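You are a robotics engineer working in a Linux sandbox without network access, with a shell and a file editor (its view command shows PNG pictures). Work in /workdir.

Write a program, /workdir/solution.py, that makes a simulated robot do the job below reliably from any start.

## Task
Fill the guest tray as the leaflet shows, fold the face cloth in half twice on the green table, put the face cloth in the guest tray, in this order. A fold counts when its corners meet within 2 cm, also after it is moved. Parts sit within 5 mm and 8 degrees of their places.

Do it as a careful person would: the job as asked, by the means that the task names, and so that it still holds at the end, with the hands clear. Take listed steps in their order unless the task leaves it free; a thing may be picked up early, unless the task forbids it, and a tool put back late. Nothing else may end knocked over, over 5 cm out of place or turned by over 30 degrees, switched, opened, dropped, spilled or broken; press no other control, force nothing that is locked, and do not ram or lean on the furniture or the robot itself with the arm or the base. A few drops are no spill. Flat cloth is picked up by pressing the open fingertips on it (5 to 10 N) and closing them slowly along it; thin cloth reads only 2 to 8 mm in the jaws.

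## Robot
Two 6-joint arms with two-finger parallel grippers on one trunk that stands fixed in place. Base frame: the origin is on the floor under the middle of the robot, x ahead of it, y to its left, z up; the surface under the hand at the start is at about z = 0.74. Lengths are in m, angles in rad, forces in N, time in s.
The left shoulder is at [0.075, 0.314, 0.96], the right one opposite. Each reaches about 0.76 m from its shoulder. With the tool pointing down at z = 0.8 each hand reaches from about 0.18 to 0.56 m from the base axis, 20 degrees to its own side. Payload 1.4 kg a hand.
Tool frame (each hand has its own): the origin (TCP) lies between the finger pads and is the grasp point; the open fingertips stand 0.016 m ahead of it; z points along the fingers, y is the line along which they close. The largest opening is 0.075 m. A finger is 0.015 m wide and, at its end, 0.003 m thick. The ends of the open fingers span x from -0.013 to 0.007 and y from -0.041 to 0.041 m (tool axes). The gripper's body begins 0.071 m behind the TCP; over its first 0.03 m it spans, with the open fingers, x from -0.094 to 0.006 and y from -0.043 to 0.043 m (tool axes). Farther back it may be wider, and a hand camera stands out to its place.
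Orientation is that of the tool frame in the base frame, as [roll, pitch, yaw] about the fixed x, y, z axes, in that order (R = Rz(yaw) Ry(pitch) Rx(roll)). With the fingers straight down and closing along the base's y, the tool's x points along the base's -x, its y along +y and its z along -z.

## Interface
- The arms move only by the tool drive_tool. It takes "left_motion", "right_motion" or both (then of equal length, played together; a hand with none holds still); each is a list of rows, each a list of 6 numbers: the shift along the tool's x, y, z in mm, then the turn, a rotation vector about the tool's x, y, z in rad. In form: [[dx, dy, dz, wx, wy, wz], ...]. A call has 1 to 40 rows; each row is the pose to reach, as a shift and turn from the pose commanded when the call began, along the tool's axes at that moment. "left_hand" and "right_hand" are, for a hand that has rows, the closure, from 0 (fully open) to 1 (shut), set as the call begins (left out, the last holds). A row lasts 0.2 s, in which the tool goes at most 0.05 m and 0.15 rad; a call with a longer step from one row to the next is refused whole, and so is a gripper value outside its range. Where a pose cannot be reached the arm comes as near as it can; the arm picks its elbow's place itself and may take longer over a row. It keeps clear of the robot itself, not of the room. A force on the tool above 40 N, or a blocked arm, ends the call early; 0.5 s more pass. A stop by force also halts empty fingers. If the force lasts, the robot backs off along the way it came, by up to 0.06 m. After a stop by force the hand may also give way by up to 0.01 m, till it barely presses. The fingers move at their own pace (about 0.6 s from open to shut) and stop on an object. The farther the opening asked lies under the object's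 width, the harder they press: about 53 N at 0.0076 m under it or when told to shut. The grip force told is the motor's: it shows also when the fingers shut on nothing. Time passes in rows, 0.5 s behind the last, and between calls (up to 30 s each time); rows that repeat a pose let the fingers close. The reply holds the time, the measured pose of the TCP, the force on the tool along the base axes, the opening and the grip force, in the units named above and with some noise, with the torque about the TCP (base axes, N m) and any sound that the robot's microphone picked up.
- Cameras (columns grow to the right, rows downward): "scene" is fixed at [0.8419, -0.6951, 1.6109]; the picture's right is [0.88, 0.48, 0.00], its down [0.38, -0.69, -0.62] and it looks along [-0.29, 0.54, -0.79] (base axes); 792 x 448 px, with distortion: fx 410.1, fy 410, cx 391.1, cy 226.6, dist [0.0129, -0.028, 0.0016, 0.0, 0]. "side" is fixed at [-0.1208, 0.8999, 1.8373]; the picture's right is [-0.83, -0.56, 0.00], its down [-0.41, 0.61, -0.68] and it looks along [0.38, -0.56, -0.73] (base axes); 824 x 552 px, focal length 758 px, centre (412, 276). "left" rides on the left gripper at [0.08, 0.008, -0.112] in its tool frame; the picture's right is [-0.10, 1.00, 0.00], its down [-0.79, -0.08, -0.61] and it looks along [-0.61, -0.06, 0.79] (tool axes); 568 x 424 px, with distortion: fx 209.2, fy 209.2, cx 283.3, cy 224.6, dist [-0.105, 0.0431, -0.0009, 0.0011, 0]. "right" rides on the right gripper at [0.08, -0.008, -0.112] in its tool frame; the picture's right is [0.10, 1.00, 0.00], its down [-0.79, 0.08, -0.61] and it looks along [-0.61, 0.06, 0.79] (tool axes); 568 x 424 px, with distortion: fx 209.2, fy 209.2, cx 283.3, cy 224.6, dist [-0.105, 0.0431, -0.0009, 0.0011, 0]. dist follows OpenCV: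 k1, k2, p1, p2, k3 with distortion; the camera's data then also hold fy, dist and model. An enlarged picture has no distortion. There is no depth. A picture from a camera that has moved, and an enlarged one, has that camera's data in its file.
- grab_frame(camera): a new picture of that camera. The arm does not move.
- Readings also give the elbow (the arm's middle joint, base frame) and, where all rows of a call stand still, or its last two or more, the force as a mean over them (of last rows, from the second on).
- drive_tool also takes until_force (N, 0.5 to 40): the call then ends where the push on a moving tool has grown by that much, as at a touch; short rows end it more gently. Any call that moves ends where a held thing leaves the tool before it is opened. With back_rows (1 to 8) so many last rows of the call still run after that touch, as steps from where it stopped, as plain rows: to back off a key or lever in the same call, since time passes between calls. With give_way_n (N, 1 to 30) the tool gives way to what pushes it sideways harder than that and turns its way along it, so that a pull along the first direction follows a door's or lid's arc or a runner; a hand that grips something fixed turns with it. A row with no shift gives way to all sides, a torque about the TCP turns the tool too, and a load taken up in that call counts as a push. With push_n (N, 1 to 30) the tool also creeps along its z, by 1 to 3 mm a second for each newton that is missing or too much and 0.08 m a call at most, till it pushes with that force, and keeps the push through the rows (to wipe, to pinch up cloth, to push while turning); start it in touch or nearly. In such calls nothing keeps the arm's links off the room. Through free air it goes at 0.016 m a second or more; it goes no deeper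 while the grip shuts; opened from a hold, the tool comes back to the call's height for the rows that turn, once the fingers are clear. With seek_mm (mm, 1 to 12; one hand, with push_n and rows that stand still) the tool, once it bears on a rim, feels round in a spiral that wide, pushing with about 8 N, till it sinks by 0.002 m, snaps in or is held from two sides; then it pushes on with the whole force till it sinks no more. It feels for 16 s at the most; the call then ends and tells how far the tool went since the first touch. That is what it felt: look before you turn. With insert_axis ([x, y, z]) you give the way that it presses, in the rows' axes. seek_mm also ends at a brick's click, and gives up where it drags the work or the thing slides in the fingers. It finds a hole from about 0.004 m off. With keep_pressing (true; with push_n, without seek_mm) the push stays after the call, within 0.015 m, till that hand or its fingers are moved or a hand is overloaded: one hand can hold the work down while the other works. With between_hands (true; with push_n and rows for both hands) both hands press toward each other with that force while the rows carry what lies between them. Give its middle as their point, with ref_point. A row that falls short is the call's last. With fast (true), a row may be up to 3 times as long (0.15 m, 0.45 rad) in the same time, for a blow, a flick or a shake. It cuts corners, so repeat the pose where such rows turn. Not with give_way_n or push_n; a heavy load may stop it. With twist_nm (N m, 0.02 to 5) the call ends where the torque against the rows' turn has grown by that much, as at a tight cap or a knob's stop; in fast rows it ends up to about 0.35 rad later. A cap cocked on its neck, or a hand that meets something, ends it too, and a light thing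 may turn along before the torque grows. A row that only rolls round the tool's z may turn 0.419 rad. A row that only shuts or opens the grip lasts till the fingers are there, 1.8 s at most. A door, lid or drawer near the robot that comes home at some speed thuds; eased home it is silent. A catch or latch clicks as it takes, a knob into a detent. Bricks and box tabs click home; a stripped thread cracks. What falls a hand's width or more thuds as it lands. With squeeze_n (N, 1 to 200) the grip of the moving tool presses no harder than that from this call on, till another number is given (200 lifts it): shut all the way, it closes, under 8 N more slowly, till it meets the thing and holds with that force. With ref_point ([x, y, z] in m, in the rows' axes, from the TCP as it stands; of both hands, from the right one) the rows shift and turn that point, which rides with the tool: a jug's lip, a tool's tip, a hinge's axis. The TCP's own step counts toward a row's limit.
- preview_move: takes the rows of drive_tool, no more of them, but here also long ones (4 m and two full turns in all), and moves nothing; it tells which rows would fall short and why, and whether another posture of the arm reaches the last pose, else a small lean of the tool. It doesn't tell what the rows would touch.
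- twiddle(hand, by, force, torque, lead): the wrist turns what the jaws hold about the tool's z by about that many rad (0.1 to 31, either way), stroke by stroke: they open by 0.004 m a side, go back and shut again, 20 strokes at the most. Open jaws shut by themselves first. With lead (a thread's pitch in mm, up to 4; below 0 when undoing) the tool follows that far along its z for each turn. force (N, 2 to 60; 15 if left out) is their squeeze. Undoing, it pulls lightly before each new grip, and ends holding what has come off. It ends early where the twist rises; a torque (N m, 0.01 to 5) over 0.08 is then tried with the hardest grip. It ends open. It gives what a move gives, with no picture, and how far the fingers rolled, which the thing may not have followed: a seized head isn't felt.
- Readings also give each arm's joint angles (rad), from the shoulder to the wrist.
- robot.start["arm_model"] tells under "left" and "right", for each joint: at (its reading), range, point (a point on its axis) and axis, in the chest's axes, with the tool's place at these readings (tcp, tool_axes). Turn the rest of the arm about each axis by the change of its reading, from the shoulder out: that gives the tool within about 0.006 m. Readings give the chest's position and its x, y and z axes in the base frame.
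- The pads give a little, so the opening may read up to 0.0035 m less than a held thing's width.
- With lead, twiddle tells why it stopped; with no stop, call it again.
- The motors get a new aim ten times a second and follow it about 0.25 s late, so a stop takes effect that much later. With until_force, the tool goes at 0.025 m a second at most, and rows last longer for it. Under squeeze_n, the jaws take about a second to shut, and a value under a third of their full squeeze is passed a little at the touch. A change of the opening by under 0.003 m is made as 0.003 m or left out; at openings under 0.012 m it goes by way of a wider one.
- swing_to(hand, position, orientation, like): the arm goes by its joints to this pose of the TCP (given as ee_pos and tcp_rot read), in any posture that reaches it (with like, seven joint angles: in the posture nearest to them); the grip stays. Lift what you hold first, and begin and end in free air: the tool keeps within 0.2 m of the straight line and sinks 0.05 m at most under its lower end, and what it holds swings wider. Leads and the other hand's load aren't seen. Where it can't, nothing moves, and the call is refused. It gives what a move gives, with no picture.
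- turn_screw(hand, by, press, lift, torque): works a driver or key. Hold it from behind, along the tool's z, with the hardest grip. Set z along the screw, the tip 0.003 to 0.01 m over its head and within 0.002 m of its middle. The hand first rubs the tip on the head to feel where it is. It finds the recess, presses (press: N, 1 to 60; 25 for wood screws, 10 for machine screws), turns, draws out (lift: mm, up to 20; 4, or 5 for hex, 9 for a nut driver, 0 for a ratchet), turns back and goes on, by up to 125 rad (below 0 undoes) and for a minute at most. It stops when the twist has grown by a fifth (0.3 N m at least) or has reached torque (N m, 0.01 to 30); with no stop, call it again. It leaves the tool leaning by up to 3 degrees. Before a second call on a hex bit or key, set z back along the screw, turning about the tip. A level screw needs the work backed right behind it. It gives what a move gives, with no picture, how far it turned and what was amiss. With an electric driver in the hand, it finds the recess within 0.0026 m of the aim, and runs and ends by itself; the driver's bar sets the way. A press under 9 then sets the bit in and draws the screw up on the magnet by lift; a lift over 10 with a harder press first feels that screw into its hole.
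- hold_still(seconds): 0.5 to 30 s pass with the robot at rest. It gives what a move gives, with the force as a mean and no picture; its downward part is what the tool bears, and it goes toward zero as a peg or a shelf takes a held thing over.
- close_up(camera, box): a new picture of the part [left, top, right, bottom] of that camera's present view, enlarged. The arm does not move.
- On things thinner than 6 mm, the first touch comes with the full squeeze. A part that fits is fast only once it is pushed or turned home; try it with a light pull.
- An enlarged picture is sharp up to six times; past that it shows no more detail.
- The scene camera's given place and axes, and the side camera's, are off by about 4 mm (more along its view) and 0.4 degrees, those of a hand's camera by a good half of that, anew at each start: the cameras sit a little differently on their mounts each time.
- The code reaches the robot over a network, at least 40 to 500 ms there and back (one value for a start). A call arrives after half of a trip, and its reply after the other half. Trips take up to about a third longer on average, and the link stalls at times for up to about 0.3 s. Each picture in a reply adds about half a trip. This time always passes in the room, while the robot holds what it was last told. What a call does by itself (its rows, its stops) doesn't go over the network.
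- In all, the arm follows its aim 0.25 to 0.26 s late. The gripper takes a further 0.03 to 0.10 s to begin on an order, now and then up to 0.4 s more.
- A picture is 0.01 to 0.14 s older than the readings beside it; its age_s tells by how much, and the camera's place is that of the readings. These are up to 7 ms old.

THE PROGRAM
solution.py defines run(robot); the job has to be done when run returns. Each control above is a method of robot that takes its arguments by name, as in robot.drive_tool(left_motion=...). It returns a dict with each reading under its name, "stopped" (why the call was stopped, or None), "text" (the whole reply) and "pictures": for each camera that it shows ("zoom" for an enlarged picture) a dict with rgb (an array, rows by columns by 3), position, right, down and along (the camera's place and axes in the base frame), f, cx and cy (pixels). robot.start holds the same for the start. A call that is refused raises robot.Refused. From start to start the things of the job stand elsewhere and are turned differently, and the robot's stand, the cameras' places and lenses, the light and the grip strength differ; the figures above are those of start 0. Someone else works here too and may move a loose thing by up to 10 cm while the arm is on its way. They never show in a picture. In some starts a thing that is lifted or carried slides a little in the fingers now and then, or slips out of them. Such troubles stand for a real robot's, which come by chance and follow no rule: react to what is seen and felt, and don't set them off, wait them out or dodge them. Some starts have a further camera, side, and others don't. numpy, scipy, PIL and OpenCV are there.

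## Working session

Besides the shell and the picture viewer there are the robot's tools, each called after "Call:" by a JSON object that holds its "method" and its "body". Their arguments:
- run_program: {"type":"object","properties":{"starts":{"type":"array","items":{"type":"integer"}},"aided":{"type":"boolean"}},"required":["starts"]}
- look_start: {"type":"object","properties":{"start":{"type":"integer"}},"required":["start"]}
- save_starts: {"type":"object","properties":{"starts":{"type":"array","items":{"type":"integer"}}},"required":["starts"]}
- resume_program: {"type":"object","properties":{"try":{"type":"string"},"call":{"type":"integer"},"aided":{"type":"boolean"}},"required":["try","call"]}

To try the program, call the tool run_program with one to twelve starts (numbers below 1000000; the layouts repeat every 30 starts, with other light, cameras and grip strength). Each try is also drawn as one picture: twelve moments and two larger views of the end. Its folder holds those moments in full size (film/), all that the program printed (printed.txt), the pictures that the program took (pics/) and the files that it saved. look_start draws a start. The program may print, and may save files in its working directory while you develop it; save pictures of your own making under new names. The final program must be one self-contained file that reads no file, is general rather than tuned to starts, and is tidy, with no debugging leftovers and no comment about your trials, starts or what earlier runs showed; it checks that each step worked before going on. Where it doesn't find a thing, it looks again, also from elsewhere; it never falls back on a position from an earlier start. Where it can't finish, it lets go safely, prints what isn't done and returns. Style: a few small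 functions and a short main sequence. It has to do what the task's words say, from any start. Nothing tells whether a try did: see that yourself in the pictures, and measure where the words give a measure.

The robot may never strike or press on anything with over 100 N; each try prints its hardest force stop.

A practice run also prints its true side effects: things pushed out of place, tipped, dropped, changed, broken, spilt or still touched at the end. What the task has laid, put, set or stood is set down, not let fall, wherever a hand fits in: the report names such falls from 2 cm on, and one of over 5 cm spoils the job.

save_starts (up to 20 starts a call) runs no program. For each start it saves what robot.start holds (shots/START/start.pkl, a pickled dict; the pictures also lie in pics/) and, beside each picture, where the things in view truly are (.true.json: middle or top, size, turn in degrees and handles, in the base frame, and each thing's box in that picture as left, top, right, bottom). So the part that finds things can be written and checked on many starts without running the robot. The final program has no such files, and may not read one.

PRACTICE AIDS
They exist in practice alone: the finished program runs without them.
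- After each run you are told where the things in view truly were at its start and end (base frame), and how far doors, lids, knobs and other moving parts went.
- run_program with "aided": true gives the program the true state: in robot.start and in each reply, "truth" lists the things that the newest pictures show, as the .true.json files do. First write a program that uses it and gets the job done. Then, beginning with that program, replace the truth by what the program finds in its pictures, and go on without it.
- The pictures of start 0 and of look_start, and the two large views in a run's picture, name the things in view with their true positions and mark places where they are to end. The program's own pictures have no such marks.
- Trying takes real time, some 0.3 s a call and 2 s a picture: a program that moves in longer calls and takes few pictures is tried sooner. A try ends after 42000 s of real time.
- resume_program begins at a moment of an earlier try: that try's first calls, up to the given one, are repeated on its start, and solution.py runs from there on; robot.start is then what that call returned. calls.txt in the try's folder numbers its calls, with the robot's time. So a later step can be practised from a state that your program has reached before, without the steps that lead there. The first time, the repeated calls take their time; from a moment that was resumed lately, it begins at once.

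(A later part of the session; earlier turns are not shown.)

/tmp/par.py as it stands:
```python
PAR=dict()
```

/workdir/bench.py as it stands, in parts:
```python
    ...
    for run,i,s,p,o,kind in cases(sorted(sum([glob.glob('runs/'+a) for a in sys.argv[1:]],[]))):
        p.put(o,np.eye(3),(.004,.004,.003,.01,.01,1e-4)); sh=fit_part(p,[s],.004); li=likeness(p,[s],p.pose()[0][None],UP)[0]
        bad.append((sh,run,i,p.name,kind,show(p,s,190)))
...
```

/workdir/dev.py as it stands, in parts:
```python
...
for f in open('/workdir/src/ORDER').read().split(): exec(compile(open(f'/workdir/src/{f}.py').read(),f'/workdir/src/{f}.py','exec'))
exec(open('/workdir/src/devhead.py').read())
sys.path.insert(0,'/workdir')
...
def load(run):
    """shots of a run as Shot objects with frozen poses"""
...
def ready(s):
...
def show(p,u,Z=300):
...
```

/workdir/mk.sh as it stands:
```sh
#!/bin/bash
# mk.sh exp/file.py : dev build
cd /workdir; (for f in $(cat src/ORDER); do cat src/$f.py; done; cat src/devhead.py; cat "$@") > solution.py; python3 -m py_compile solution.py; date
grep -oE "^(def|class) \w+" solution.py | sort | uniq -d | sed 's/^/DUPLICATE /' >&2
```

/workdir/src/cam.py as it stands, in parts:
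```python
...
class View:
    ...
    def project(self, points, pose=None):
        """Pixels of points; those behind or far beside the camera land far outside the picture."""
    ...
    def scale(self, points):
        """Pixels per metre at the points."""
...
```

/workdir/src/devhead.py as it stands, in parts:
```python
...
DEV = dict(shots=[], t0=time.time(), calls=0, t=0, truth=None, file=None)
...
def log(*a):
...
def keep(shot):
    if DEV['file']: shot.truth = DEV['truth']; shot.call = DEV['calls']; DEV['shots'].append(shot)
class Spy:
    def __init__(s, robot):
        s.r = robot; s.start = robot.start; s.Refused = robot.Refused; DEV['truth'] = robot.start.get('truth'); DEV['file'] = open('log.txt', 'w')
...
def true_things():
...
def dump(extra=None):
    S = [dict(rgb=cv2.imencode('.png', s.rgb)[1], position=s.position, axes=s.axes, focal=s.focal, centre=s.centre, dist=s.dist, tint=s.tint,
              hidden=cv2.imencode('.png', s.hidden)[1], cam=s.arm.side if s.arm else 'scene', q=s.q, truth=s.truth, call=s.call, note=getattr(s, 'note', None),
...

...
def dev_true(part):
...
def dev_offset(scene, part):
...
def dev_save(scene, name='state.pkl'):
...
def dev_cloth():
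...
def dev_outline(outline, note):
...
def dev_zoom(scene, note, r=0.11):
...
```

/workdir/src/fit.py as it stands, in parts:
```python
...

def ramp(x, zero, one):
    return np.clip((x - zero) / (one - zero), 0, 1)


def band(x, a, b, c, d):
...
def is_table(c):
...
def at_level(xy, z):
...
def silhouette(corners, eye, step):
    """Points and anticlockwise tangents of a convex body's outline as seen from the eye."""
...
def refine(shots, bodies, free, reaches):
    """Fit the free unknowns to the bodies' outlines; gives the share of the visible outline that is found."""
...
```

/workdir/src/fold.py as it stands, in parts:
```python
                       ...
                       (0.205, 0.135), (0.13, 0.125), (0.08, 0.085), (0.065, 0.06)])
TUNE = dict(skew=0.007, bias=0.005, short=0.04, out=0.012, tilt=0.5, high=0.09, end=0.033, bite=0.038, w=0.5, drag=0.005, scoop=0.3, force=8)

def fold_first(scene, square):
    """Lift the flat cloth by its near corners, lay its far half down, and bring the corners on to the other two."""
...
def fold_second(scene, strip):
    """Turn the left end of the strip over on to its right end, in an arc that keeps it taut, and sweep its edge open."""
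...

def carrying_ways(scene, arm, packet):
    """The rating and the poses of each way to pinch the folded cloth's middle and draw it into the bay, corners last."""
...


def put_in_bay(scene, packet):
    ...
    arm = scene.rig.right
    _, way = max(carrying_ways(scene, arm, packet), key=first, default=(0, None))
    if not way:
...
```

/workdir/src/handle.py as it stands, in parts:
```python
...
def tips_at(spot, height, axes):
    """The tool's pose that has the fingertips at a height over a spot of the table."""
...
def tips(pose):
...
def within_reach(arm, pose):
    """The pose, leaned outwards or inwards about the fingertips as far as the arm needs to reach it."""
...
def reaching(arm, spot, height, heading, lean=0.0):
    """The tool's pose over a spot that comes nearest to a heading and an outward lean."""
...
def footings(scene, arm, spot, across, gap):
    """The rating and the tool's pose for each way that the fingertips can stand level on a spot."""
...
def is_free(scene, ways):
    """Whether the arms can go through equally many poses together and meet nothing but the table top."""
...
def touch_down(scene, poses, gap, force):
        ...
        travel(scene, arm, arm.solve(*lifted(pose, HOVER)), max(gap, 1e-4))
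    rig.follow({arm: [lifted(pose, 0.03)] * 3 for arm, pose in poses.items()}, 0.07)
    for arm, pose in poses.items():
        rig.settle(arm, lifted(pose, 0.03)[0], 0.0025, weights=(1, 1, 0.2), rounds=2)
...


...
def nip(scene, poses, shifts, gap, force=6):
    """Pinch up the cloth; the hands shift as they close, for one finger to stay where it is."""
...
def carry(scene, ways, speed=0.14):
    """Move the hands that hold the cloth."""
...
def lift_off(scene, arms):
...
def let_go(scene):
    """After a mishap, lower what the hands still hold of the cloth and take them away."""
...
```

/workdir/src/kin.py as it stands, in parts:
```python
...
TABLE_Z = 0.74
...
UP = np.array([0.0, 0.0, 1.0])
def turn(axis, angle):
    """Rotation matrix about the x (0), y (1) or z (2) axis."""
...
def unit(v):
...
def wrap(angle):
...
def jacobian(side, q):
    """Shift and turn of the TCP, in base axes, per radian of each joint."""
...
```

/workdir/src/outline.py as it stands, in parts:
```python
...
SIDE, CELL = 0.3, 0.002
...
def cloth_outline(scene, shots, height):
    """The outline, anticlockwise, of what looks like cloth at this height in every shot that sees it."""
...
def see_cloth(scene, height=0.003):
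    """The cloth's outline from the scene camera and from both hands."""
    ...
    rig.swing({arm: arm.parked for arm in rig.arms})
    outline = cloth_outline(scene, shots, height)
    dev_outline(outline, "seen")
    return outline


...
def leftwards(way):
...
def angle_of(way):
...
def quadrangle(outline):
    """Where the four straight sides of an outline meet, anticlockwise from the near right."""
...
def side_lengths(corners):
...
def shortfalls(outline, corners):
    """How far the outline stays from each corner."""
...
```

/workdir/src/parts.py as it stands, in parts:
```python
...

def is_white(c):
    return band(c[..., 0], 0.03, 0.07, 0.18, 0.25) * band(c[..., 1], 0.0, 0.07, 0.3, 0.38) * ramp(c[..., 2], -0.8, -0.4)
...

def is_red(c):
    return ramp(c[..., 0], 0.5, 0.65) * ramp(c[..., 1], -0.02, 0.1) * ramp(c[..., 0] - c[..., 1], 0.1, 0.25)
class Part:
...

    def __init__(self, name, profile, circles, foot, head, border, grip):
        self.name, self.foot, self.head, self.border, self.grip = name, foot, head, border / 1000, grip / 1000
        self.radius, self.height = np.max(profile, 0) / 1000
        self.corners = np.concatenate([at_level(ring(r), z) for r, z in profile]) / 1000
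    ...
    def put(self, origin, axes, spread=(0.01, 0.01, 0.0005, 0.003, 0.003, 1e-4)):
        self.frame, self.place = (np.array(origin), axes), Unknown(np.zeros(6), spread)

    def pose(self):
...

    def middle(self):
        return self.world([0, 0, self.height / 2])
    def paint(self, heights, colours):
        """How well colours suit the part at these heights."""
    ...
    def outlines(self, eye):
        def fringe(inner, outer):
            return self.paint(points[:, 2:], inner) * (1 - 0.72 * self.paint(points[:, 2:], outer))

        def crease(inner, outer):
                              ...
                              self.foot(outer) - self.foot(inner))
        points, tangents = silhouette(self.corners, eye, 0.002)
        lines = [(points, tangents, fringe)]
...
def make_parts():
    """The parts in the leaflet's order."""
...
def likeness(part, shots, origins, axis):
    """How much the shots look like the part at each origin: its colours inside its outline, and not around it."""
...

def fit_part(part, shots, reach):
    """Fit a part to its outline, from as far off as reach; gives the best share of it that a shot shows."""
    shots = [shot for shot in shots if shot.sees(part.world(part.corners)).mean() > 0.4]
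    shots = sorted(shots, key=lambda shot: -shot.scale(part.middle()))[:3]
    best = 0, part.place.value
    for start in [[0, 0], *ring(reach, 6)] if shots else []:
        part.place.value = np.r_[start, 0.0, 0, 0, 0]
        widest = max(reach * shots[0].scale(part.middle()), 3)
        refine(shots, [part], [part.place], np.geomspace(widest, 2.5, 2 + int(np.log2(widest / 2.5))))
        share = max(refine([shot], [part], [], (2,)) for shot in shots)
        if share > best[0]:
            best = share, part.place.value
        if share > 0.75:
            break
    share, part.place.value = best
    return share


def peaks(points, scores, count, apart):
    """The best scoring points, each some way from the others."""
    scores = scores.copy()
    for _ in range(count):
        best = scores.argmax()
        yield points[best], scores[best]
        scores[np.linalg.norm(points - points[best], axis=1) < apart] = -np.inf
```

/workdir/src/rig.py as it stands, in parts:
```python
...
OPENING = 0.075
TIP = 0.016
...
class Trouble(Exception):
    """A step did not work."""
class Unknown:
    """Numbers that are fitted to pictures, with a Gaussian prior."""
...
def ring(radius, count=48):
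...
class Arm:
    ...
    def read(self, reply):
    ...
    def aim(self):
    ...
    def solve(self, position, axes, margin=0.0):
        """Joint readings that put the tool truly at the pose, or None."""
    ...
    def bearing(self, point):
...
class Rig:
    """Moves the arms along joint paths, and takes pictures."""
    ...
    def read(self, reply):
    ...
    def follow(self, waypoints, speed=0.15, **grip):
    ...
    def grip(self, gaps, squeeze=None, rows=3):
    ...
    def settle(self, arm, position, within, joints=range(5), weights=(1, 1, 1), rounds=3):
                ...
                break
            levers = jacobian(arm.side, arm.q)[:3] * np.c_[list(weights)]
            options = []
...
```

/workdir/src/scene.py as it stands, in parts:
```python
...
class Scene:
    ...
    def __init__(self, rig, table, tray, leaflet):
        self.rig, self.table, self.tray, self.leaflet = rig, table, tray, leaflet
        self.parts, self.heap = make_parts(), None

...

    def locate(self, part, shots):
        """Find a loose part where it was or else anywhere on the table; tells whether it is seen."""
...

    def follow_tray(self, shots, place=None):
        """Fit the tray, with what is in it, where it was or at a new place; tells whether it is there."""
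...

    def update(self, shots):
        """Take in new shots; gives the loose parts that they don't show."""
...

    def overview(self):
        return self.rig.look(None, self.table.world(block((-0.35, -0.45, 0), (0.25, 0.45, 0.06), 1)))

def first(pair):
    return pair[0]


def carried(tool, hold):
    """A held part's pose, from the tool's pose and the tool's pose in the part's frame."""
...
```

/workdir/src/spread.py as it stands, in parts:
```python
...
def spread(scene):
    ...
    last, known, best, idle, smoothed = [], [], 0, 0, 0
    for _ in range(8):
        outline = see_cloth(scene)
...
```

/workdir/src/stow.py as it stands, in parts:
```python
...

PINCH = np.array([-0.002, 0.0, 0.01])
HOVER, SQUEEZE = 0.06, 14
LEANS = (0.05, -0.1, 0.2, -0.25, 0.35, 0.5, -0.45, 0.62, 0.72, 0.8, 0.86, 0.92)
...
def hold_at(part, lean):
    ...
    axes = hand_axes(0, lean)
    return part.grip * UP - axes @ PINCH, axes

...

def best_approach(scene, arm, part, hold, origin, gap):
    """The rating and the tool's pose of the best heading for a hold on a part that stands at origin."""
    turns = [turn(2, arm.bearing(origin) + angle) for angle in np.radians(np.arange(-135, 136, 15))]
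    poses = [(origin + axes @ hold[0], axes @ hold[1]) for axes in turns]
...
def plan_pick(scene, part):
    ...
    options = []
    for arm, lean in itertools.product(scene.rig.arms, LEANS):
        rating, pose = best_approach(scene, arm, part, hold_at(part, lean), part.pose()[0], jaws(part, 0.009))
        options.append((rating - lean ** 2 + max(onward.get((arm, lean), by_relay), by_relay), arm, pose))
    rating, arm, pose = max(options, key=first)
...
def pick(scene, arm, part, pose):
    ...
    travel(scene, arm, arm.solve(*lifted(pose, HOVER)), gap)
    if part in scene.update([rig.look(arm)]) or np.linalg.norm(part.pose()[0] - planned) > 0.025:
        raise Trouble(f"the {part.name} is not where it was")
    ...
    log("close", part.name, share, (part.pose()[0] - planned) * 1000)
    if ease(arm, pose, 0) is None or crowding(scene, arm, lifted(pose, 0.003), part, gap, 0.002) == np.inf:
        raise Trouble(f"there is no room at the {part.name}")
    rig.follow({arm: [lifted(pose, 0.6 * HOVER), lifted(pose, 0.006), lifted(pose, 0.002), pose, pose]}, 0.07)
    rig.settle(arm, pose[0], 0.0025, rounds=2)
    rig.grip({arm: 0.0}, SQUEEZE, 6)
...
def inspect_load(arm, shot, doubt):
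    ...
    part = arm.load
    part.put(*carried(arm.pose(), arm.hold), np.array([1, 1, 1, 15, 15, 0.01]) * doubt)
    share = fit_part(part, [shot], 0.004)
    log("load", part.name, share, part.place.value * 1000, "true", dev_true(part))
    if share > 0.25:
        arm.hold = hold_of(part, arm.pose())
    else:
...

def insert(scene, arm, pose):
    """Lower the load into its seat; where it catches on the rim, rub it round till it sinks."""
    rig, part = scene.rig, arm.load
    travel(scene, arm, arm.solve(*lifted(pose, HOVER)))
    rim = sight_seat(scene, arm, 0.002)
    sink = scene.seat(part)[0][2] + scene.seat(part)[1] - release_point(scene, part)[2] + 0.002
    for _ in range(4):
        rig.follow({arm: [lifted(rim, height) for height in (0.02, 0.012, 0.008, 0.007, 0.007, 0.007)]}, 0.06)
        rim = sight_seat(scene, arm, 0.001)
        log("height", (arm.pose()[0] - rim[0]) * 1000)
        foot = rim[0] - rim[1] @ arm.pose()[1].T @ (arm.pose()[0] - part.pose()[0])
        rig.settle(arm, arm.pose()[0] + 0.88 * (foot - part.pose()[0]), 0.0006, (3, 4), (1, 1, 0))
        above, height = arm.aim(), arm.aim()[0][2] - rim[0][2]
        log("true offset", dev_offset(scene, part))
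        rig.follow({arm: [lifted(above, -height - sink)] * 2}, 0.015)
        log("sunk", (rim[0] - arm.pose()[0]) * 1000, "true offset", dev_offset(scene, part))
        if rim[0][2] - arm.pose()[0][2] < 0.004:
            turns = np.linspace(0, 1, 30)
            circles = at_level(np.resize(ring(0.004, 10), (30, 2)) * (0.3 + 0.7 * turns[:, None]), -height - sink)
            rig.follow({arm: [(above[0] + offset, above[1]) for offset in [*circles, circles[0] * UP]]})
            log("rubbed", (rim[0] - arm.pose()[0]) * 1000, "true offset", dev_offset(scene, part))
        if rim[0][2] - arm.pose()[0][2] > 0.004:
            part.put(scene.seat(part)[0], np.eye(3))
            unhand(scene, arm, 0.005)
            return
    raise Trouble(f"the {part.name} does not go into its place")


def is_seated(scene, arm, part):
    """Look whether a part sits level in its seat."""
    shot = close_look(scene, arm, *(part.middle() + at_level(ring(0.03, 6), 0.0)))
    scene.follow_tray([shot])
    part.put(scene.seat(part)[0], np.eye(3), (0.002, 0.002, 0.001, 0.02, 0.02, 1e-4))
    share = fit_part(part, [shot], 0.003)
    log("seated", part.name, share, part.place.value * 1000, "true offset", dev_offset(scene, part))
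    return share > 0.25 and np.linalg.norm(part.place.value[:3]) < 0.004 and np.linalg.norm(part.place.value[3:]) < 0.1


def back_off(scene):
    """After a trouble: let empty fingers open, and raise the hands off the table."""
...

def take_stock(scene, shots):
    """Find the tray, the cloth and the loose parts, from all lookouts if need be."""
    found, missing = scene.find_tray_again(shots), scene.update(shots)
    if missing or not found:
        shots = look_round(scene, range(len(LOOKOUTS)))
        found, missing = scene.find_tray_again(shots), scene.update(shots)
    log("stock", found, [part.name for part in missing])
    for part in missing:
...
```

View /workdir/v/s.png

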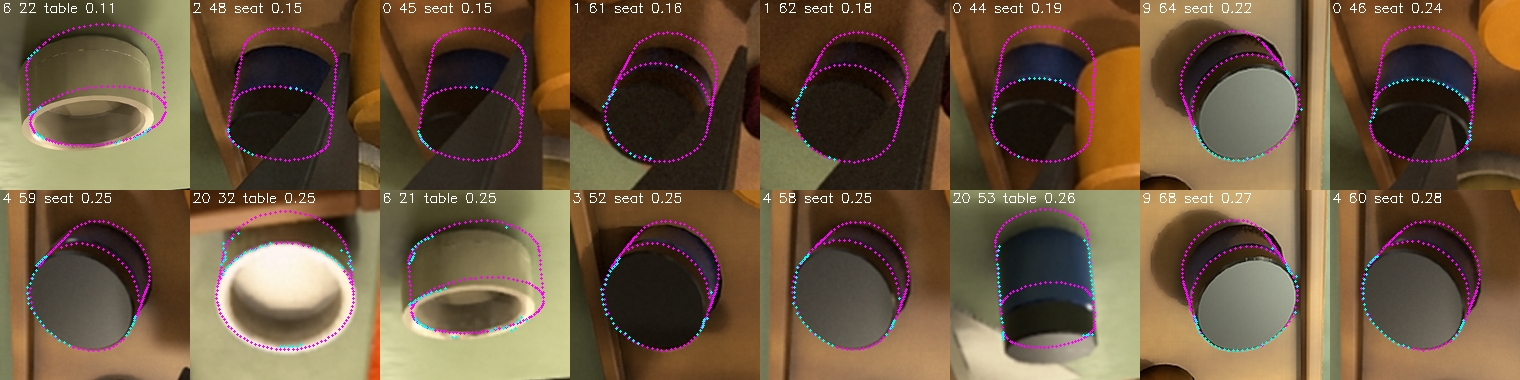

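```bash
cd /workdir && cp src/parts.py exp/parts_old.py && python3 - <<'E'
s=open('src/parts.py').read()
a=s.index('def is_white'); b=s.index('def is_red')
s=s[:a]+'''def is_grey(c):
    return band(c[..., 0], 0.02, 0.055, 0.22, 0.29) * band(c[..., 1] - 0.17 * c[..., 2], 0.0, 0.06, 0.42, 0.55)


def is_white(c):
    return is_grey(c) * ramp(c[..., 2], -1.2, -0.7) * ramp(c[..., 1], 0.38, 0.3)


def is_black(c):
    return is_grey(c) * ramp(c[..., 2], 0.4, -0.2) * ramp(c[..., 1], 0.38, 0.3)


def is_pale(c):
    return band(c[..., 0], 0.01, 0.05, 0.22, 0.3) * band(c[..., 1], -0.28, -0.18, 0.3, 0.38) * ramp(c[..., 2], -1.4, -0.9)


def is_yellow(c):
    return (ramp(c[..., 0] + 0.4 * np.maximum(c[..., 2], 0), 0.03, 0.1) * ramp(c[..., 0], 0.4, 0.32)
            * ramp(c[..., 1] + 1.1 * c[..., 0], 0, -0.06) * ramp(c[..., 1] - 0.17 * np.maximum(c[..., 2], 0), -0.17, -0.27))


def is_orange(c):
    glare = np.clip(c[..., 2] + 0.2, 0, 0.5)
    return band(c[..., 0] + 0.3 * glare, 0.29, 0.37, 0.75, 0.9) * ramp(c[..., 1] + 1.1 * c[..., 0], 0.03, -0.08)


def is_blue(c):
    return ramp(c[..., 0], 0.05, -0.05) * ramp(c[..., 1] - c[..., 0], 0.12, 0.27)


'''+s[b:]
s=s.replace('''            return self.paint(points[:, 2:], inner) * (1 - 0.72 * self.paint(points[:, 2:], outer))
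''','''            return (0.36 + 0.64 * self.paint(points[:, 2:], inner)) * (1 - 0.6 * self.paint(points[:, 2:], outer))
''')
s=s.replace("points, tangents = silhouette(self.corners, eye, 0.002)","points, tangents = silhouette(np.maximum(self.corners, [-1, -1, self.sunk]), eye, 0.002)")
s=s.replace('''1e-4)):
        self.frame, self.place = (np.array(origin), axes), Unknown(np.zeros(6), spread)''','''1e-4), sunk=0.0):
        self.frame, self.place, self.sunk = (np.array(origin), axes), Unknown(np.zeros(6), spread), sunk''')
open('src/parts.py','w').write(s)
s=open('bench.py').read()
s=s.replace("(.004,.004,.003,.01,.01,1e-4))","(.004,.004,.003,.01,.01,1e-4),.012*(kind=='seat'))")
open('bench.py','w').write(s)
E
python3 bench.py '011_*'
```

```text
('balm', 'held') 8 share [0.93 0.93 0.94 0.95] like [0.48 0.5 ] neg [0.23 0.27]
('balm', 'seat') 8 share [0.82 0.82 0.83 0.89] like [0.41 0.61] neg [0.19 0.22]
('balm', 'table') 51 share [0.71 0.84 0.91 0.94] like [0.65 0.71] neg [0.28 0.64]
('candle', 'held') 7 share [0.63 0.71 0.9  0.94] like [0.25 0.5 ] neg [0.27 0.29]
('candle', 'seat') 35 share [0.84 0.86 0.89 0.91] like [0.34 0.68] neg [0.22 0.46]
('candle', 'table') 48 share [0.71 0.79 0.85 0.89] like [0.45 0.67] neg [0.15 0.42]
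('dish', 'held') 11 share [0.71 0.73 0.79 0.83] like [0. 0.] neg [0.32 0.43]
('dish', 'seat') 11 share [0.76 0.77 0.81 0.87] like [0.6  0.66] neg [0.17 0.26]
('dish', 'table') 54 share [0.35 0.68 0.9  0.95] like [0.48 0.6 ] neg [0.21 0.29]
('pot', 'held') 7 share [0.88 0.89 0.92 0.93] like [0.28 0.38] neg [0.22 0.26]
('pot', 'seat') 62 share [0.59 0.65 0.69 0.74] like [0.51 0.54] neg [0.29 0.52]
('pot', 'table') 46 share [0.4  0.51 0.85 0.89] like [0.58 0.61] neg [0.21 0.28]
('soap', 'held') 8 share [0.74 0.8  0.93 0.93] like [0.   0.19] neg [0.15 0.21]
('soap', 'seat') 60 share [0.75 0.75 0.81 0.85] like [0.53 0.68] neg [0.18 0.4 ]
('soap', 'table') 43 share [0.88 0.89 0.91 0.95] like [0.73 0.76] neg [0.15 0.31]
```

View /workdir/v/s.png

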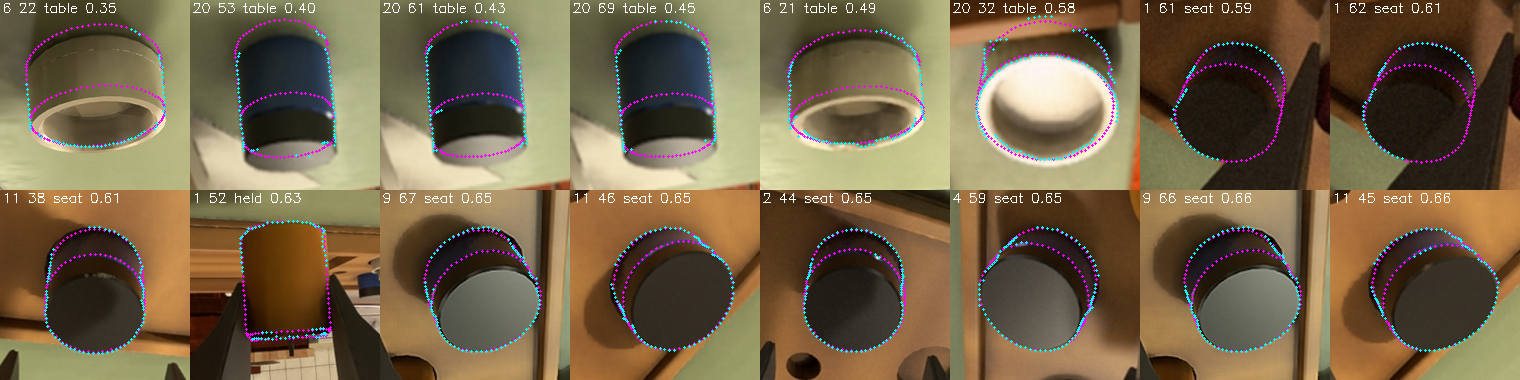

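```bash
cd /workdir && cp -r src /workdir/exp/src_ctx6a && python3 - <<'E'
def sub(f,*pairs):
    s=open(f).read()
    for a,b in zip(pairs[::2],pairs[1::2]):
        if isinstance(a,tuple):
            i=s.index(a[0]); j=s.index(a[1],i) if a[1] else len(s); s=s[:i]+b+s[j:]
        else:
            assert s.count(a)==1,(f,a,s.count(a)); s=s.replace(a,b)
    open(f,'w').write(s)
open('ed.py','w').write('''def sub(f,*pairs):
    s=open(f).read()
    for a,b in zip(pairs[::2],pairs[1::2]):
        if isinstance(a,tuple):
            i=s.index(a[0]); j=s.index(a[1],i) if a[1] else len(s); s=s[:i]+b+s[j:]
        else:
            assert s.count(a)==1,(f,a,s.count(a)); s=s.replace(a,b)
    open(f,'w').write(s)
''')
sub('src/parts.py',
'''border, grip):
        self.name, self.foot, self.head, self.border, self.grip = name, foot, head, border / 1000, grip / 1000
''','''border, grip, bite):
        self.name, self.foot, self.head = name, foot, head
        self.border, self.grip, self.bite = border / 1000, grip / 1000, bite / 1000
''',
'15, 16)','15, 16, 6)','14, 19)','14, 19, 6)','30, 26)','30, 26, 9)','22, 28)','22, 28, 10)','46, 44)','46, 36, 14)',
'''    def middle(self):''','''    def stands(self):
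        return self.pose()[1][2, 2] > 0.7

    def middle(self):''',
('def fit_part','def peaks'),'''def fit_part(part, shots, reach):
    """Fit a part to its outline, setting out from all round its pose; gives the best share of it that a shot shows."""
    shots = [shot for shot in shots if shot.sees(part.world(part.corners)).mean() > 0.4]
    shots = sorted(shots, key=lambda shot: -shot.scale(part.middle()))[:3]
    starts = 0.7 * part.place.spread * block_diag([[0, 0], *ring(1, 6)], [[1], [-1]], at_level(ring(1, 6), 0))
    starts = [start for start in starts if not 0 < np.linalg.norm(start * np.repeat([1, part.grip], 3)) < reach / 2]
    best = 0, part.place.value
    for start in starts if shots else []:
        part.place.value = start
        widest = max(reach * shots[0].scale(part.middle()), 3)
        refine(shots, [part], [part.place], np.geomspace(widest, 2.5, 2 + int(np.log2(widest / 2.5))))
        best = max(best, (max(refine([shot], [part], [], (2,)) for shot in shots), part.place.value), key=first)
        if best[0] > 0.82:
            break
    share, part.place.value = best
    return share


def measure(part, shot, pose, doubt, sunk=0.0):
    """Fit a part close to a pose, or farther off and leaning if that fits much better; gives the share found."""
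    best = -1, None
    for spread in (np.array([1, 1, 1, 15, 15, 0.01]) * doubt, (0.006, 0.006, 0.009, 0.35, 0.35, 1e-4)):
        if best[0] < 0.75:
            part.put(*pose, spread, sunk)
            share = fit_part(part, [shot], 0.004)
            if share > best[0] + 0.1:
                best = share, part.place
    share, part.place = best
    return share


''')
sub('src/scene.py',
('    def locate','    def follow_tray'),'''    def resting(self, part, spots, axes):
        """The origins of a part that stands or lies with its middle over these spots of the table or the tray."""
        ground = self.tray.covers(spots) * np.where(self.tray.local(spots)[..., 1] > 0.048, Tray.deck, Tray.floor)
        middle = ground + (part.height / 2 if axes[2, 2] > 0.7 else part.radius)
        return at_level(spots, TABLE_Z + middle) - axes[:, 2] * part.height / 2

    def locate(self, part, shots, postures):
        """Find a loose part where it was or else anywhere in one of the postures; tells whether it is seen."""
        def evidence(pose):
            part.put(*pose, (0.008, 0.008, 0.0005, 0.003, 0.003, 1e-4 if pose[1][2, 2] > 0.7 else 0.2))
            share = fit_part(part, shots, 0.005)
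            origin, axes = part.pose()
            return share + likeness(part, shots, origin[None], axes[:, 2])[0], (origin, axes)
        before = part.frame and part.pose()
        best = evidence(before) if before else (0, None)
        if best[0] < 1.2:
            spots, found = self.spots(0.006), []
            for other in self.parts:
                spots = spots[other.clearance(at_level(spots, TABLE_Z + 0.02)) > 0] if other.stowed else spots
            for axes in postures:
                origins = self.resting(part, spots, axes)
                found += [(score, (origin, axes)) for origin, score in peaks(origins, likeness(part, shots, origins, axes[:, 2]), 4, 0.015)]
            best = max([best] + [evidence(pose) for score, pose in sorted(found, key=first)[-6:] if score > 0.2], key=first)
        pose = best[1] if best[0] > 1.05 else before
        log("locate", part.name, best[0], pose and pose[0], pose and pose[1][:, 2], true_things().get(part.name, {}).get("centre"))
        part.frame = None
        if pose:
            part.put(*pose)
        return best[0] > 1.05

''',
('    def update','    def overview'),'''    def update(self, shots, postures):
        """Take in new shots; gives the loose parts that they don't show."""
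        cells = (self.spots(0.01)[:, None] + np.outer(np.arange(0.004, 0.07, 0.01), UP)).reshape(-1, 3)
        self.heap = Heap(cells, shots)
        return [part for part in self.loose() if not self.locate(part, shots, postures)]

''',
'''def first(pair):
    return pair[0]


''','')
sub('src/fit.py','def ramp(','''def first(pair):
    return pair[0]


def ramp(''')
sub('src/stow.py',
'''PINCH = np.array([-0.002, 0.0, 0.01])
''','''STANDING = [np.eye(3)]
LYING = [turn(2, angle) @ turn(1, np.pi / 2) for angle in np.radians(np.arange(0, 360, 20))]
''',
'return part.grip * UP - axes @ PINCH, axes','return part.grip * UP - axes @ [-0.002, 0, TIP - (part.bite if part.stands() else 0.45 * part.radius)], axes',
'''origin, gap):
    """The rating and the tool's pose of the best heading for a hold on a part that stands at origin."""
    turns = [turn(2, arm.bearing(origin) + angle) for angle in np.radians(np.arange(-135, 136, 15))]''','''origin, gap, posture=np.eye(3)):
    """The rating and the tool's pose of the best heading for a hold on a part at origin."""
    turns = [posture @ turn(2, angle) for angle in np.radians(np.arange(0, 360, 10))]''',
'part.pose()[0], jaws(part, 0.009))\n        options.append((rating - lean','part.pose()[0], jaws(part, 0.009), part.pose()[1])\n        options.append((rating - lean',
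'for arm, lean in itertools.product(scene.rig.arms, LEANS):','for arm, lean in itertools.product(scene.rig.arms, LEANS + (-0.62, -0.75)):',
('    if part in scene.update([rig.look','    if ease(arm, pose, 0)'),'''    part.put(*part.pose(), (0.01, 0.01, 0.005, 0.003, 0.003, 1e-4 if part.stands() else 0.1))
    share = fit_part(part, [close_look(scene, arm, *(part.middle() + at_level(ring(0.012, 6), 0.0)))], 0.005)
    pose = pose[0] + part.pose()[0] - planned, pose[1]
    log("close", part.name, share, (part.pose()[0] - planned) * 1000, "true", dev_true(part))
    if share < 0.55:
        part.put(*part.frame)
        raise Trouble(f"the {part.name} is not where it was")
''',
'rig.settle(arm, pose[0], 0.0025, rounds=2)','rig.settle(arm, pose[0], 0.0025)',
('    part.put(*carried(arm.pose(), arm.hold), np','    log("load"'),'''    share = measure(part, shot, carried(arm.pose(), arm.hold), doubt)
''',
'''    if share > 0.25:
        arm.hold''','''    if share > 0.45:
        arm.hold''',
('def insert','def back_off'),'''def insert(scene, arm, pose):
    """Lower the load into its seat; where it catches on the rim, rub a squat part round, and else try a little aside."""
    rig, part = scene.rig, arm.load
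    travel(scene, arm, arm.solve(*lifted(pose, HOVER)))
    rim = sight_seat(scene, arm, 0.002)
    sink = scene.seat(part)[0][2] + scene.seat(part)[1] - release_point(scene, part)[2] + 0.002
    enough = max(0.004, sink - 0.0065)
    for aside in at_level([[0, 0], [0, 0], *-ring(0.0014, 4)], 0.0):
        rig.follow({arm: [lifted(rim, height) for height in (0.02, 0.012, 0.008, 0.007, 0.007, 0.007)]}, 0.06)
        rim = sight_seat(scene, arm, 0.001)
        foot = rim[0] - rim[1] @ arm.pose()[1].T @ (arm.pose()[0] - part.pose()[0]) + aside
        rig.settle(arm, arm.pose()[0] + 0.9 * (foot - part.pose()[0]), 0.0006, (3, 4), (1, 1, 0))
        above, height = arm.aim(), arm.aim()[0][2] - rim[0][2]
        log("above", (arm.pose()[0] - rim[0]) * 1000, "true offset", dev_offset(scene, part))
        rig.follow({arm: [lifted(above, -height - sink)] * 2}, 0.015)
        log("sunk", (arm.pose()[0] - rim[0]) * 1000, "true offset", dev_offset(scene, part))
        if rim[0][2] - arm.pose()[0][2] < enough and part.height < 3 * part.radius:
            turns = np.linspace(0, 1, 30)
            circles = at_level(np.resize(ring(0.004, 10), (30, 2)) * (0.3 + 0.7 * turns[:, None]), -height - sink)
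            rig.follow({arm: [(above[0] + offset, above[1]) for offset in [*circles, circles[0] * UP]]})
            log("rubbed", (arm.pose()[0] - rim[0]) * 1000, "true offset", dev_offset(scene, part))
        if rim[0][2] - arm.pose()[0][2] > enough:
            part.put(scene.seat(part)[0], np.eye(3))
            return unhand(scene, arm, 0.005)
    raise Trouble(f"the {part.name} does not go into its place")


def is_seated(scene, arm, part):
    """Look whether a part sits level in its seat."""
    shot = close_look(scene, arm, *(part.middle() + at_level(ring(0.03, 6), 0.0)))
    scene.follow_tray([shot])
    seat, depth = scene.seat(part)
    share = measure(part, shot, (seat, np.eye(3)), 0.002, depth)
    log("seated", part.name, share, part.place.value * 1000, "true offset", dev_offset(scene, part))
    return share > 0.5 and np.linalg.norm(part.place.value[:3]) < 0.0048 and np.linalg.norm(part.place.value[3:]) < 0.11


''',
('def take_stock','    log("stock"'),'''def take_stock(scene, shots):
    """Find the tray, the cloth and the loose parts; if need be from all lookouts, and also lying on their sides."""
    found, missing = scene.find_tray_again(shots), scene.update(shots, STANDING)
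    if missing or not found:
        shots = look_round(scene, range(len(LOOKOUTS)))
        found, missing = scene.find_tray_again(shots), scene.update(shots, STANDING + LYING)
''')
s=open('src/stow.py').read()
s+='''

def fill_tray(scene):
    """Put the parts in their places; those that were there already are looked at once more."""
    for part in scene.parts:
        if part.stowed and part.name != "dish":
            ratings = seatings(scene, part)
            arm, lean = max(ratings, key=ratings.get)
            make_way(scene, arm)
            travel(scene, arm, arm.solve(*lifted(seating(scene, arm, part, hold_at(part, lean))[1], HOVER)), OPENING)
            part.stowed = is_seated(scene, arm, part)
        if not part.stowed:
            stow(scene, part)
    make_way(scene)
'''
open('src/stow.py','w').write(s)
sub('src/rig.py','''            levers = jacobian(arm.side, arm.q)[:3] * np''','''            if np.abs(arm.goal - arm.q).max() > 0.025:
                self.follow({arm: [(arm.aim()[0] + 0.8 * miss, arm.aim()[1])] * 3})
                continue
            levers = jacobian(arm.side, arm.q)[:3] * np''')
E
head -20 src/kin.py; cat src/survey.py
```

```text
import contextlib
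import itertools

import cv2
import numpy as np
from scipy import ndimage, optimize
from scipy.spatial import cKDTree
from scipy.spatial.transform import Rotation, Slerp

# ---------------------------------------------------------------- kinematics

TABLE_Z = 0.74
SIDES = {"left": 1, "right": -1}
BASE_X, BASE_Y, SHOULDER_Z, SHOULDER_OUT = 0.06, 0.3, 0.96, 0.02
UPPER_ARM, FOREARM, FOREARM_BEND, WRIST = 0.264, np.hypot(0.245, 0.06), np.arctan2(0.06, 0.245), 0.074
WRIST_TO_TCP = np.array([0.044, 0.0, 0.1663])
TOOL_AT_REST = np.array([[0.0, 0, 1], [0, 1, 0], [-1, 0, 0]])
UP = np.array([0.0, 0.0, 1.0])




# ---------------------------------------------------- survey and calibration

# Inward bearing, distance and height of the TCP; inward heading, lean and inward roll of the tool.
LOOKOUTS = [(0.35, 0.24, 1.02, 0, 0.1, 0), (0.1, 0.33, 0.97, 0, 0, 1.2), (0.0, 0.4, 0.92, 0, 0.1, 0.2),
            (0.3, 0.3, 0.92, 1.3, 0.35, -1.0), (0.5, 0.26, 0.9, 0, -0.35, 0), (0.9, 0.36, 0.97, 0, 0.05, -1.3),
            (0.9, 0.47, 0.92, -1.0, 0.35, 0.6), (0.5, 0.42, 1.05, 0, 0.55, 0), (0.7, 0.6, 0.89, 0, 0.65, 0)]


def lookout(arm, bearing, distance, height, heading, lean, roll):
    inward = -SIDES[arm.side]
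    position = at_level(arm.base + distance * turn(2, inward * bearing)[:, 0], height)
    return inverse(arm.side, position, hand_axes(inward * (bearing + heading), lean, inward * roll))


def parking_posture(rig, arm):
    """A folded posture that keeps out of the scene camera's view of the table."""
    lens = rig.lenses["scene"]
    costs = []
    postures = [np.array([swivel, -0.5, 1.9, 1.2, np.pi / 2, 0]) for swivel in (-0.3, -0.7, -1.1, -1.5)]
    for q in postures:
        shadow = lens.on_level(lens.project(np.concatenate(arm.solids(q))), TABLE_Z)
        costs.append(np.mean(box_distance(shadow[:, :2], (0.17, -0.55), (0.9, 0.55)) < 0) - 0.01 * q[0])
    return postures[np.argmin(costs)]


def calibrate(rig, shots, table, tray, reaches):
    """Fit the arms, the cameras, the table and the tray to all the shots together."""
    free = [table.place, tray.place] + [u for shot in shots for u in shot.unknowns]
    return refine(shots, [table, tray], free, reaches)


def survey(rig):
    """Find the table, the tray and the leaflet, and calibrate the arms on them."""
    for arm in rig.arms:
        arm.parked = parking_posture(rig, arm)
        arm.parked_bulk = arm.bulk(arm.parked)
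    rig.swing({arm: arm.parked for arm in rig.arms})
    wide = rig.look()
    table = find_table(wide)
    tray, close = find_tray(rig, wide)
    shots = [wide, close]
    for arm in rig.arms:
        for place in LOOKOUTS:
            rig.swing({arm: lookout(arm, *place)})
            rig.rest()
            shots.append(rig.look(arm))
        rig.swing({arm: arm.parked})
    for arm in rig.arms:
        own = [shot for shot in shots if shot.arm is arm]
        log("coarse", refine(own, [table, tray], [arm.offsets, arm.stand], (48, 32, 16)))
    log("calibration", calibrate(rig, shots, table, tray, (12, 6, 3, 3)))
    leaflet = rig.screen = find_leaflet([shot for shot in shots if shot.arm and shot.position[2] > 1.07], table)
    for shot in shots:
        shot.hide(leaflet.corners(), 0.005)
    log("calibration", calibrate(rig, shots, table, tray, (3,)))
    return table, tray, leaflet, shots
```

```bash
cd /workdir && df -h . | tail -1 && python3 - <<'E'
from ed import sub
sub('src/kin.py','from scipy.spatial import cKDTree','from scipy.linalg import block_diag\nfrom scipy.spatial import cKDTree')
sub('src/scene.py','self.parts, self.heap = make_parts(), None','self.parts, self.heap, self.outline = make_parts(), None, None')
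sub('src/outline.py','''    outline = cloth_outline(scene, shots, height)
    dev_outline(outline, "seen")
    return outline
''','''    scene.find_tray_again(shots)
    scene.heap, scene.outline = None, cloth_outline(scene, shots, height)
    dev_outline(scene.outline, "seen")
    return scene.outline


def lies_as_seen(scene, arm):
    """Whether a hand's camera finds cloth all along the inside of the last outline."""
    shot = scene.rig.look(arm)
    inside = scene.outline + 0.012 * leftwards(unit(np.roll(scene.outline, -5, 0) - np.roll(scene.outline, 5, 0)))
    pixels = shot.project(at_level(inside, TABLE_Z + 0.004))
    bare = np.mean(is_table(shot.colours(pixels)) * shot.open(pixels))
    log("bare", bare)
    return bare < 0.15
''')
sub('src/handle.py','''    rig.follow({arm: [lifted(pose, 0.03)] * 3 for arm, pose in poses.items()}, 0.07)
''','''    if not lies_as_seen(scene, arm):
        raise Trouble("the cloth is not where it was")
    rig.follow({arm: [lifted(pose, 0.03)] * 3 for arm, pose in poses.items()}, 0.07)
''')
sub('src/spread.py','for _ in range(8):','for _ in range(16):')
sub('src/fold.py',('def carrying_ways',None),'''def folded_to(scene, depth, height):
    """The corners of the folded cloth, which has to be half as wide as the flat one, and so deep."""
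    outline = see_cloth(scene, height)
    corners = quadrangle(outline)
    log("folded", corners, side_lengths(corners), shortfalls(outline, corners))
    if np.abs(side_lengths(corners) - [SIDE / 2, depth] * 2).max() > 0.025 or shortfalls(outline, corners).max() > 0.025:
        raise Trouble("the fold is not neat")
    return corners


def ways_into_bay(scene, arm, pose, slant):
    """The rating and the poses of each way to draw the cloth, which is held at a slant, into the bay, corners last."""
    for quarter in np.arange(4) * np.pi / 2:
        swerve, drawn = wrap(scene.tray.place.value[2] + quarter - slant), turn(2, quarter) @ [1, 1, 0]
        way = [tips_at(tips(pose), CARRY_HEIGHT, pose[1])]
        for on, height in ((-0.04, CARRY_HEIGHT), (-0.04, 0.08), (-0.022, 0.04), (TUNE["drag"], 0.017)):
            clear_of_parts = np.minimum(on * drawn, [1, 0.005, 0])
            way.append(tips_at(scene.tray.world(clear_of_parts + [*Tray.bay, 0]), height, turn(2, swerve) @ pose[1]))
        with contextlib.suppress(Trouble):
            way[:3] = [within_reach(arm, high) for high in way[:3]]
            if ease(arm, way[-1]) is not None and is_free(scene, {arm: [pose, *way]}):
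                yield ease(arm, way[-1]) - 0.1 * swerve ** 2 + 0.2 * drawn[1], way, slant + swerve


def put_in_bay(scene, packet):
    """Pinch the middle of the folded cloth and lay it in the tray's bay."""
    arm, sides = scene.rig.right, np.roll(packet, -1, 0) - packet
    slant = angle_of(sides[0] - sides[2] + leftwards(sides[3] - sides[1]))
    options = [(rating + merit, pose) for rating, pose in footings(scene, arm, packet.mean(0), unit(packet[3] - packet[1]), OPENING)
               for merit, _, _ in ways_into_bay(scene, arm, pose, slant)]
    if not options:
        raise Trouble("the cloth is out of reach")
    nip(scene, {arm: max(options, key=first)[1]}, {arm: np.zeros(2)}, OPENING, 10)
    pose = arm.aim()
    for _ in range(3):
        _, way, _ = max(ways_into_bay(scene, arm, pose, slant), key=first, default=(0, None, 0))
        if not way:
            raise Trouble("the bay is out of reach")
        carry(scene, {arm: way[:2]}, 0.1)
        dev_zoom(scene, "carried")
        before = scene.tray.world(Tray.corners)
        scene.find_tray_again([scene.overview(), scene.rig.look(arm)])
        if np.abs(scene.tray.world(Tray.corners) - before).max() < 0.008:
            break
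    carry(scene, {arm: way[2:] + way[-1:]}, 0.07)
    scene.rig.grip({arm: OPENING}, rows=4)
    lift_off(scene, [arm])
''','TUNE = dict','CARRY_HEIGHT = 0.17\nTUNE = dict',', way, slant + swerve',', way','for merit, _, _ in','for merit, _ in','_, way, _ = max','_, way = max','default=(0, None, 0)','default=(0, None)')
sub('src/devhead.py',"DEV['shots'].append(shot)\n","DEV['shots'].append(shot)\n    if len(DEV['shots']) > 45: DEV['shots'][-45].smooth = None\n",
"cv2.imencode('.png', s.rgb)[1]","cv2.imencode('.jpg', s.rgb, [cv2.IMWRITE_JPEG_QUALITY, 97, cv2.IMWRITE_JPEG_SAMPLING_FACTOR, cv2.IMWRITE_JPEG_SAMPLING_FACTOR_444])[1]")
E
cat > exp/m1.py <<'E'
def views(scene,Q):
    R=scene.rig.right
    for h in (.06,.09):
        travel(scene,R,R.solve(*reaching(R,Q[0]+.02*unit(Q[2]-Q[0]),h,R.bearing(Q[0]),.6)),OPENING)
        scene.rig.look(R,at_level(Q[0]+.012*unit(Q[2]-Q[0])+ring(.06,8),TABLE_Z+.012)).note='layers'
    make_way(scene)
def run(robot):
    rig=Rig(Spy(robot)); rng=np.random.default_rng(int(abs(rig.lenses['scene'].position[0])*1e5)+PAR.get('seed',0)); scene=None
    try:
        table,tray,leaflet,shots=survey(rig)
        scene=Scene(rig,table,tray,leaflet)
        for s in shots: s.screen=leaflet
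        take_stock(scene,[scene.overview(),shots[2],shots[4],shots[9],shots[11],shots[17]])
        fill_tray(scene); dev_save(scene)
        base=dict(TUNE)
        for k in range(PAR['n']+2):
            if time.time()-DEV['t0']>PAR['limit']*60: break
            for name,v in PAR['vary'].items(): TUNE[name]=float(rng.choice(v))
            log('TUNE',{n:TUNE[n] for n in PAR['vary']})
            try:
                Q=spread(scene); log('FLAT',dev_cloth()); dev_save(scene,f'flat{k}.pkl')
                fold_first(scene,Q); make_way(scene); dev_zoom(scene,'FOLD1',.16); dev_save(scene,f'strip{k}.pkl')
                fold_second(scene,folded_to(scene,SIDE,.006)); make_way(scene); dev_zoom(scene,'FOLD2'); dev_save(scene,f'packet{k}.pkl')
                Q=folded_to(scene,SIDE/2,.012); views(scene,Q)
                if k>=PAR['n']-1 or time.time()-DEV['t0']>PAR['limit']*60-600:
                    put_in_bay(scene,Q); make_way(scene); dev_zoom(scene,'LAID',.14); fill_tray(scene); break
            except Trouble as t:
                log('TROUBLE',t); let_go(scene)
    except Exception:
        log(traceback.format_exc()); print(traceback.format_exc()[-200:])
    finally:
        dump(scene and dict(table=scene.table.place.value,tray=scene.tray.place.value,leaflet=scene.leaflet.place.value))
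E
cat > mass.sh <<'E'
#!/bin/bash
# mass.sh mN "k=v" : full-run dev build with PAR
cd /workdir; echo "PAR=dict($2)" > /tmp/par.py; ./mk.sh /tmp/par.py exp/$1.py
E
chmod +x mass.sh; cat > loc.py <<'E'
exec(open('/workdir/dev.py').read())
import glob
DEV['say']=0
for run in sorted(sum([glob.glob('runs/'+a) for a in sys.argv[1:]],[])):
    S,X=load(run); shots=[ready(S[i]) for i in (20,2,4,9,11,17)]; DEV['truth']=S[20].truth; T=true_things()
    class R: arms=[]
    sc=Scene(R,Table(X['table']),Tray([*T['tray']['centre'][:2],X['tray'][2]]),Leaflet(X['leaflet'])); out=[]
    def log(*a): out.append(a)
    t=time.time()
    for p in sc.parts: sc.locate(p,shots,STANDING)
    print(run[9:],[(a[1][0],round(float(a[2]),2),None if a[3] is None else int(1000*np.linalg.norm((a[3]-a[5])[:2]))) for a in out],round(time.time()-t))
E
python3 loc.py '011_*'
```

```text
/dev/vda        252G  3.5G   78G   5% /
start0 [('d', 1.61, 2), ('s', 1.67, 1), ('p', 1.67, 2), ('c', 1.34, 2), ('b', 1.6, 2)] 5
start1 [('d', 1.87, 2), ('s', 1.82, 1), ('p', 1.76, 1), ('c', 1.54, 2), ('b', 1.6, 0)] 5
start11 [('d', 1.65, 6), ('s', 1.88, 5), ('p', 1.75, 6), ('c', 1.37, 5), ('b', 1.55, 6)] 5
start2 [('d', 1.79, 3), ('s', 1.75, 2), ('p', 1.75, 3), ('c', 1.58, 2), ('b', 1.52, 2)] 5
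start20 [('d', 1.63, 6), ('s', 1.63, 5), ('p', 1.72, 4), ('c', 1.72, 5), ('b', 1.4, 6)] 6
start3 [('d', 1.77, 6), ('s', 1.65, 6), ('p', 1.72, 4), ('c', 1.56, 4), ('b', 1.7, 5)] 6
start4 [('d', 1.66, 2), ('s', 1.72, 1), ('p', 1.73, 1), ('c', 1.29, 1), ('b', 1.66, 1)] 6
start5 [('d', 1.76, 2), ('s', 1.66, 3), ('p', 1.75, 1), ('c', 1.34, 3), ('b', 1.72, 3)] 6
start6 [('d', 1.82, 8), ('s', 1.6, 7), ('p', 1.72, 9), ('c', 1.44, 7), ('b', 1.44, 7)] 6
start7 [('d', 1.87, 1), ('s', 1.8, 1), ('p', 1.6, 2), ('c', 1.73, 2), ('b', 1.58, 1)] 7
start8 [('d', 1.86, 1), ('s', 1.72, 2), ('p', 1.75, 2), ('c', 1.63, 4), ('b', 1.72, 2)] 7
start9 [('d', 1.66, 2), ('s', 1.46, 2), ('p', 1.73, 2), ('c', 1.43, 2), ('b', 1.37, 3)] 7
```

```bash
cd /workdir
./mass.sh m1 "n=3,limit=60,vary=dict(tilt=[.25,.6],w=[.48,.58],skew=[.008,.013])"; python3 -m pyflakes solution.py 2>&1 | head
```

```text
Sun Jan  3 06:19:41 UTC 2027
python3.13: No module named pyflakes
```

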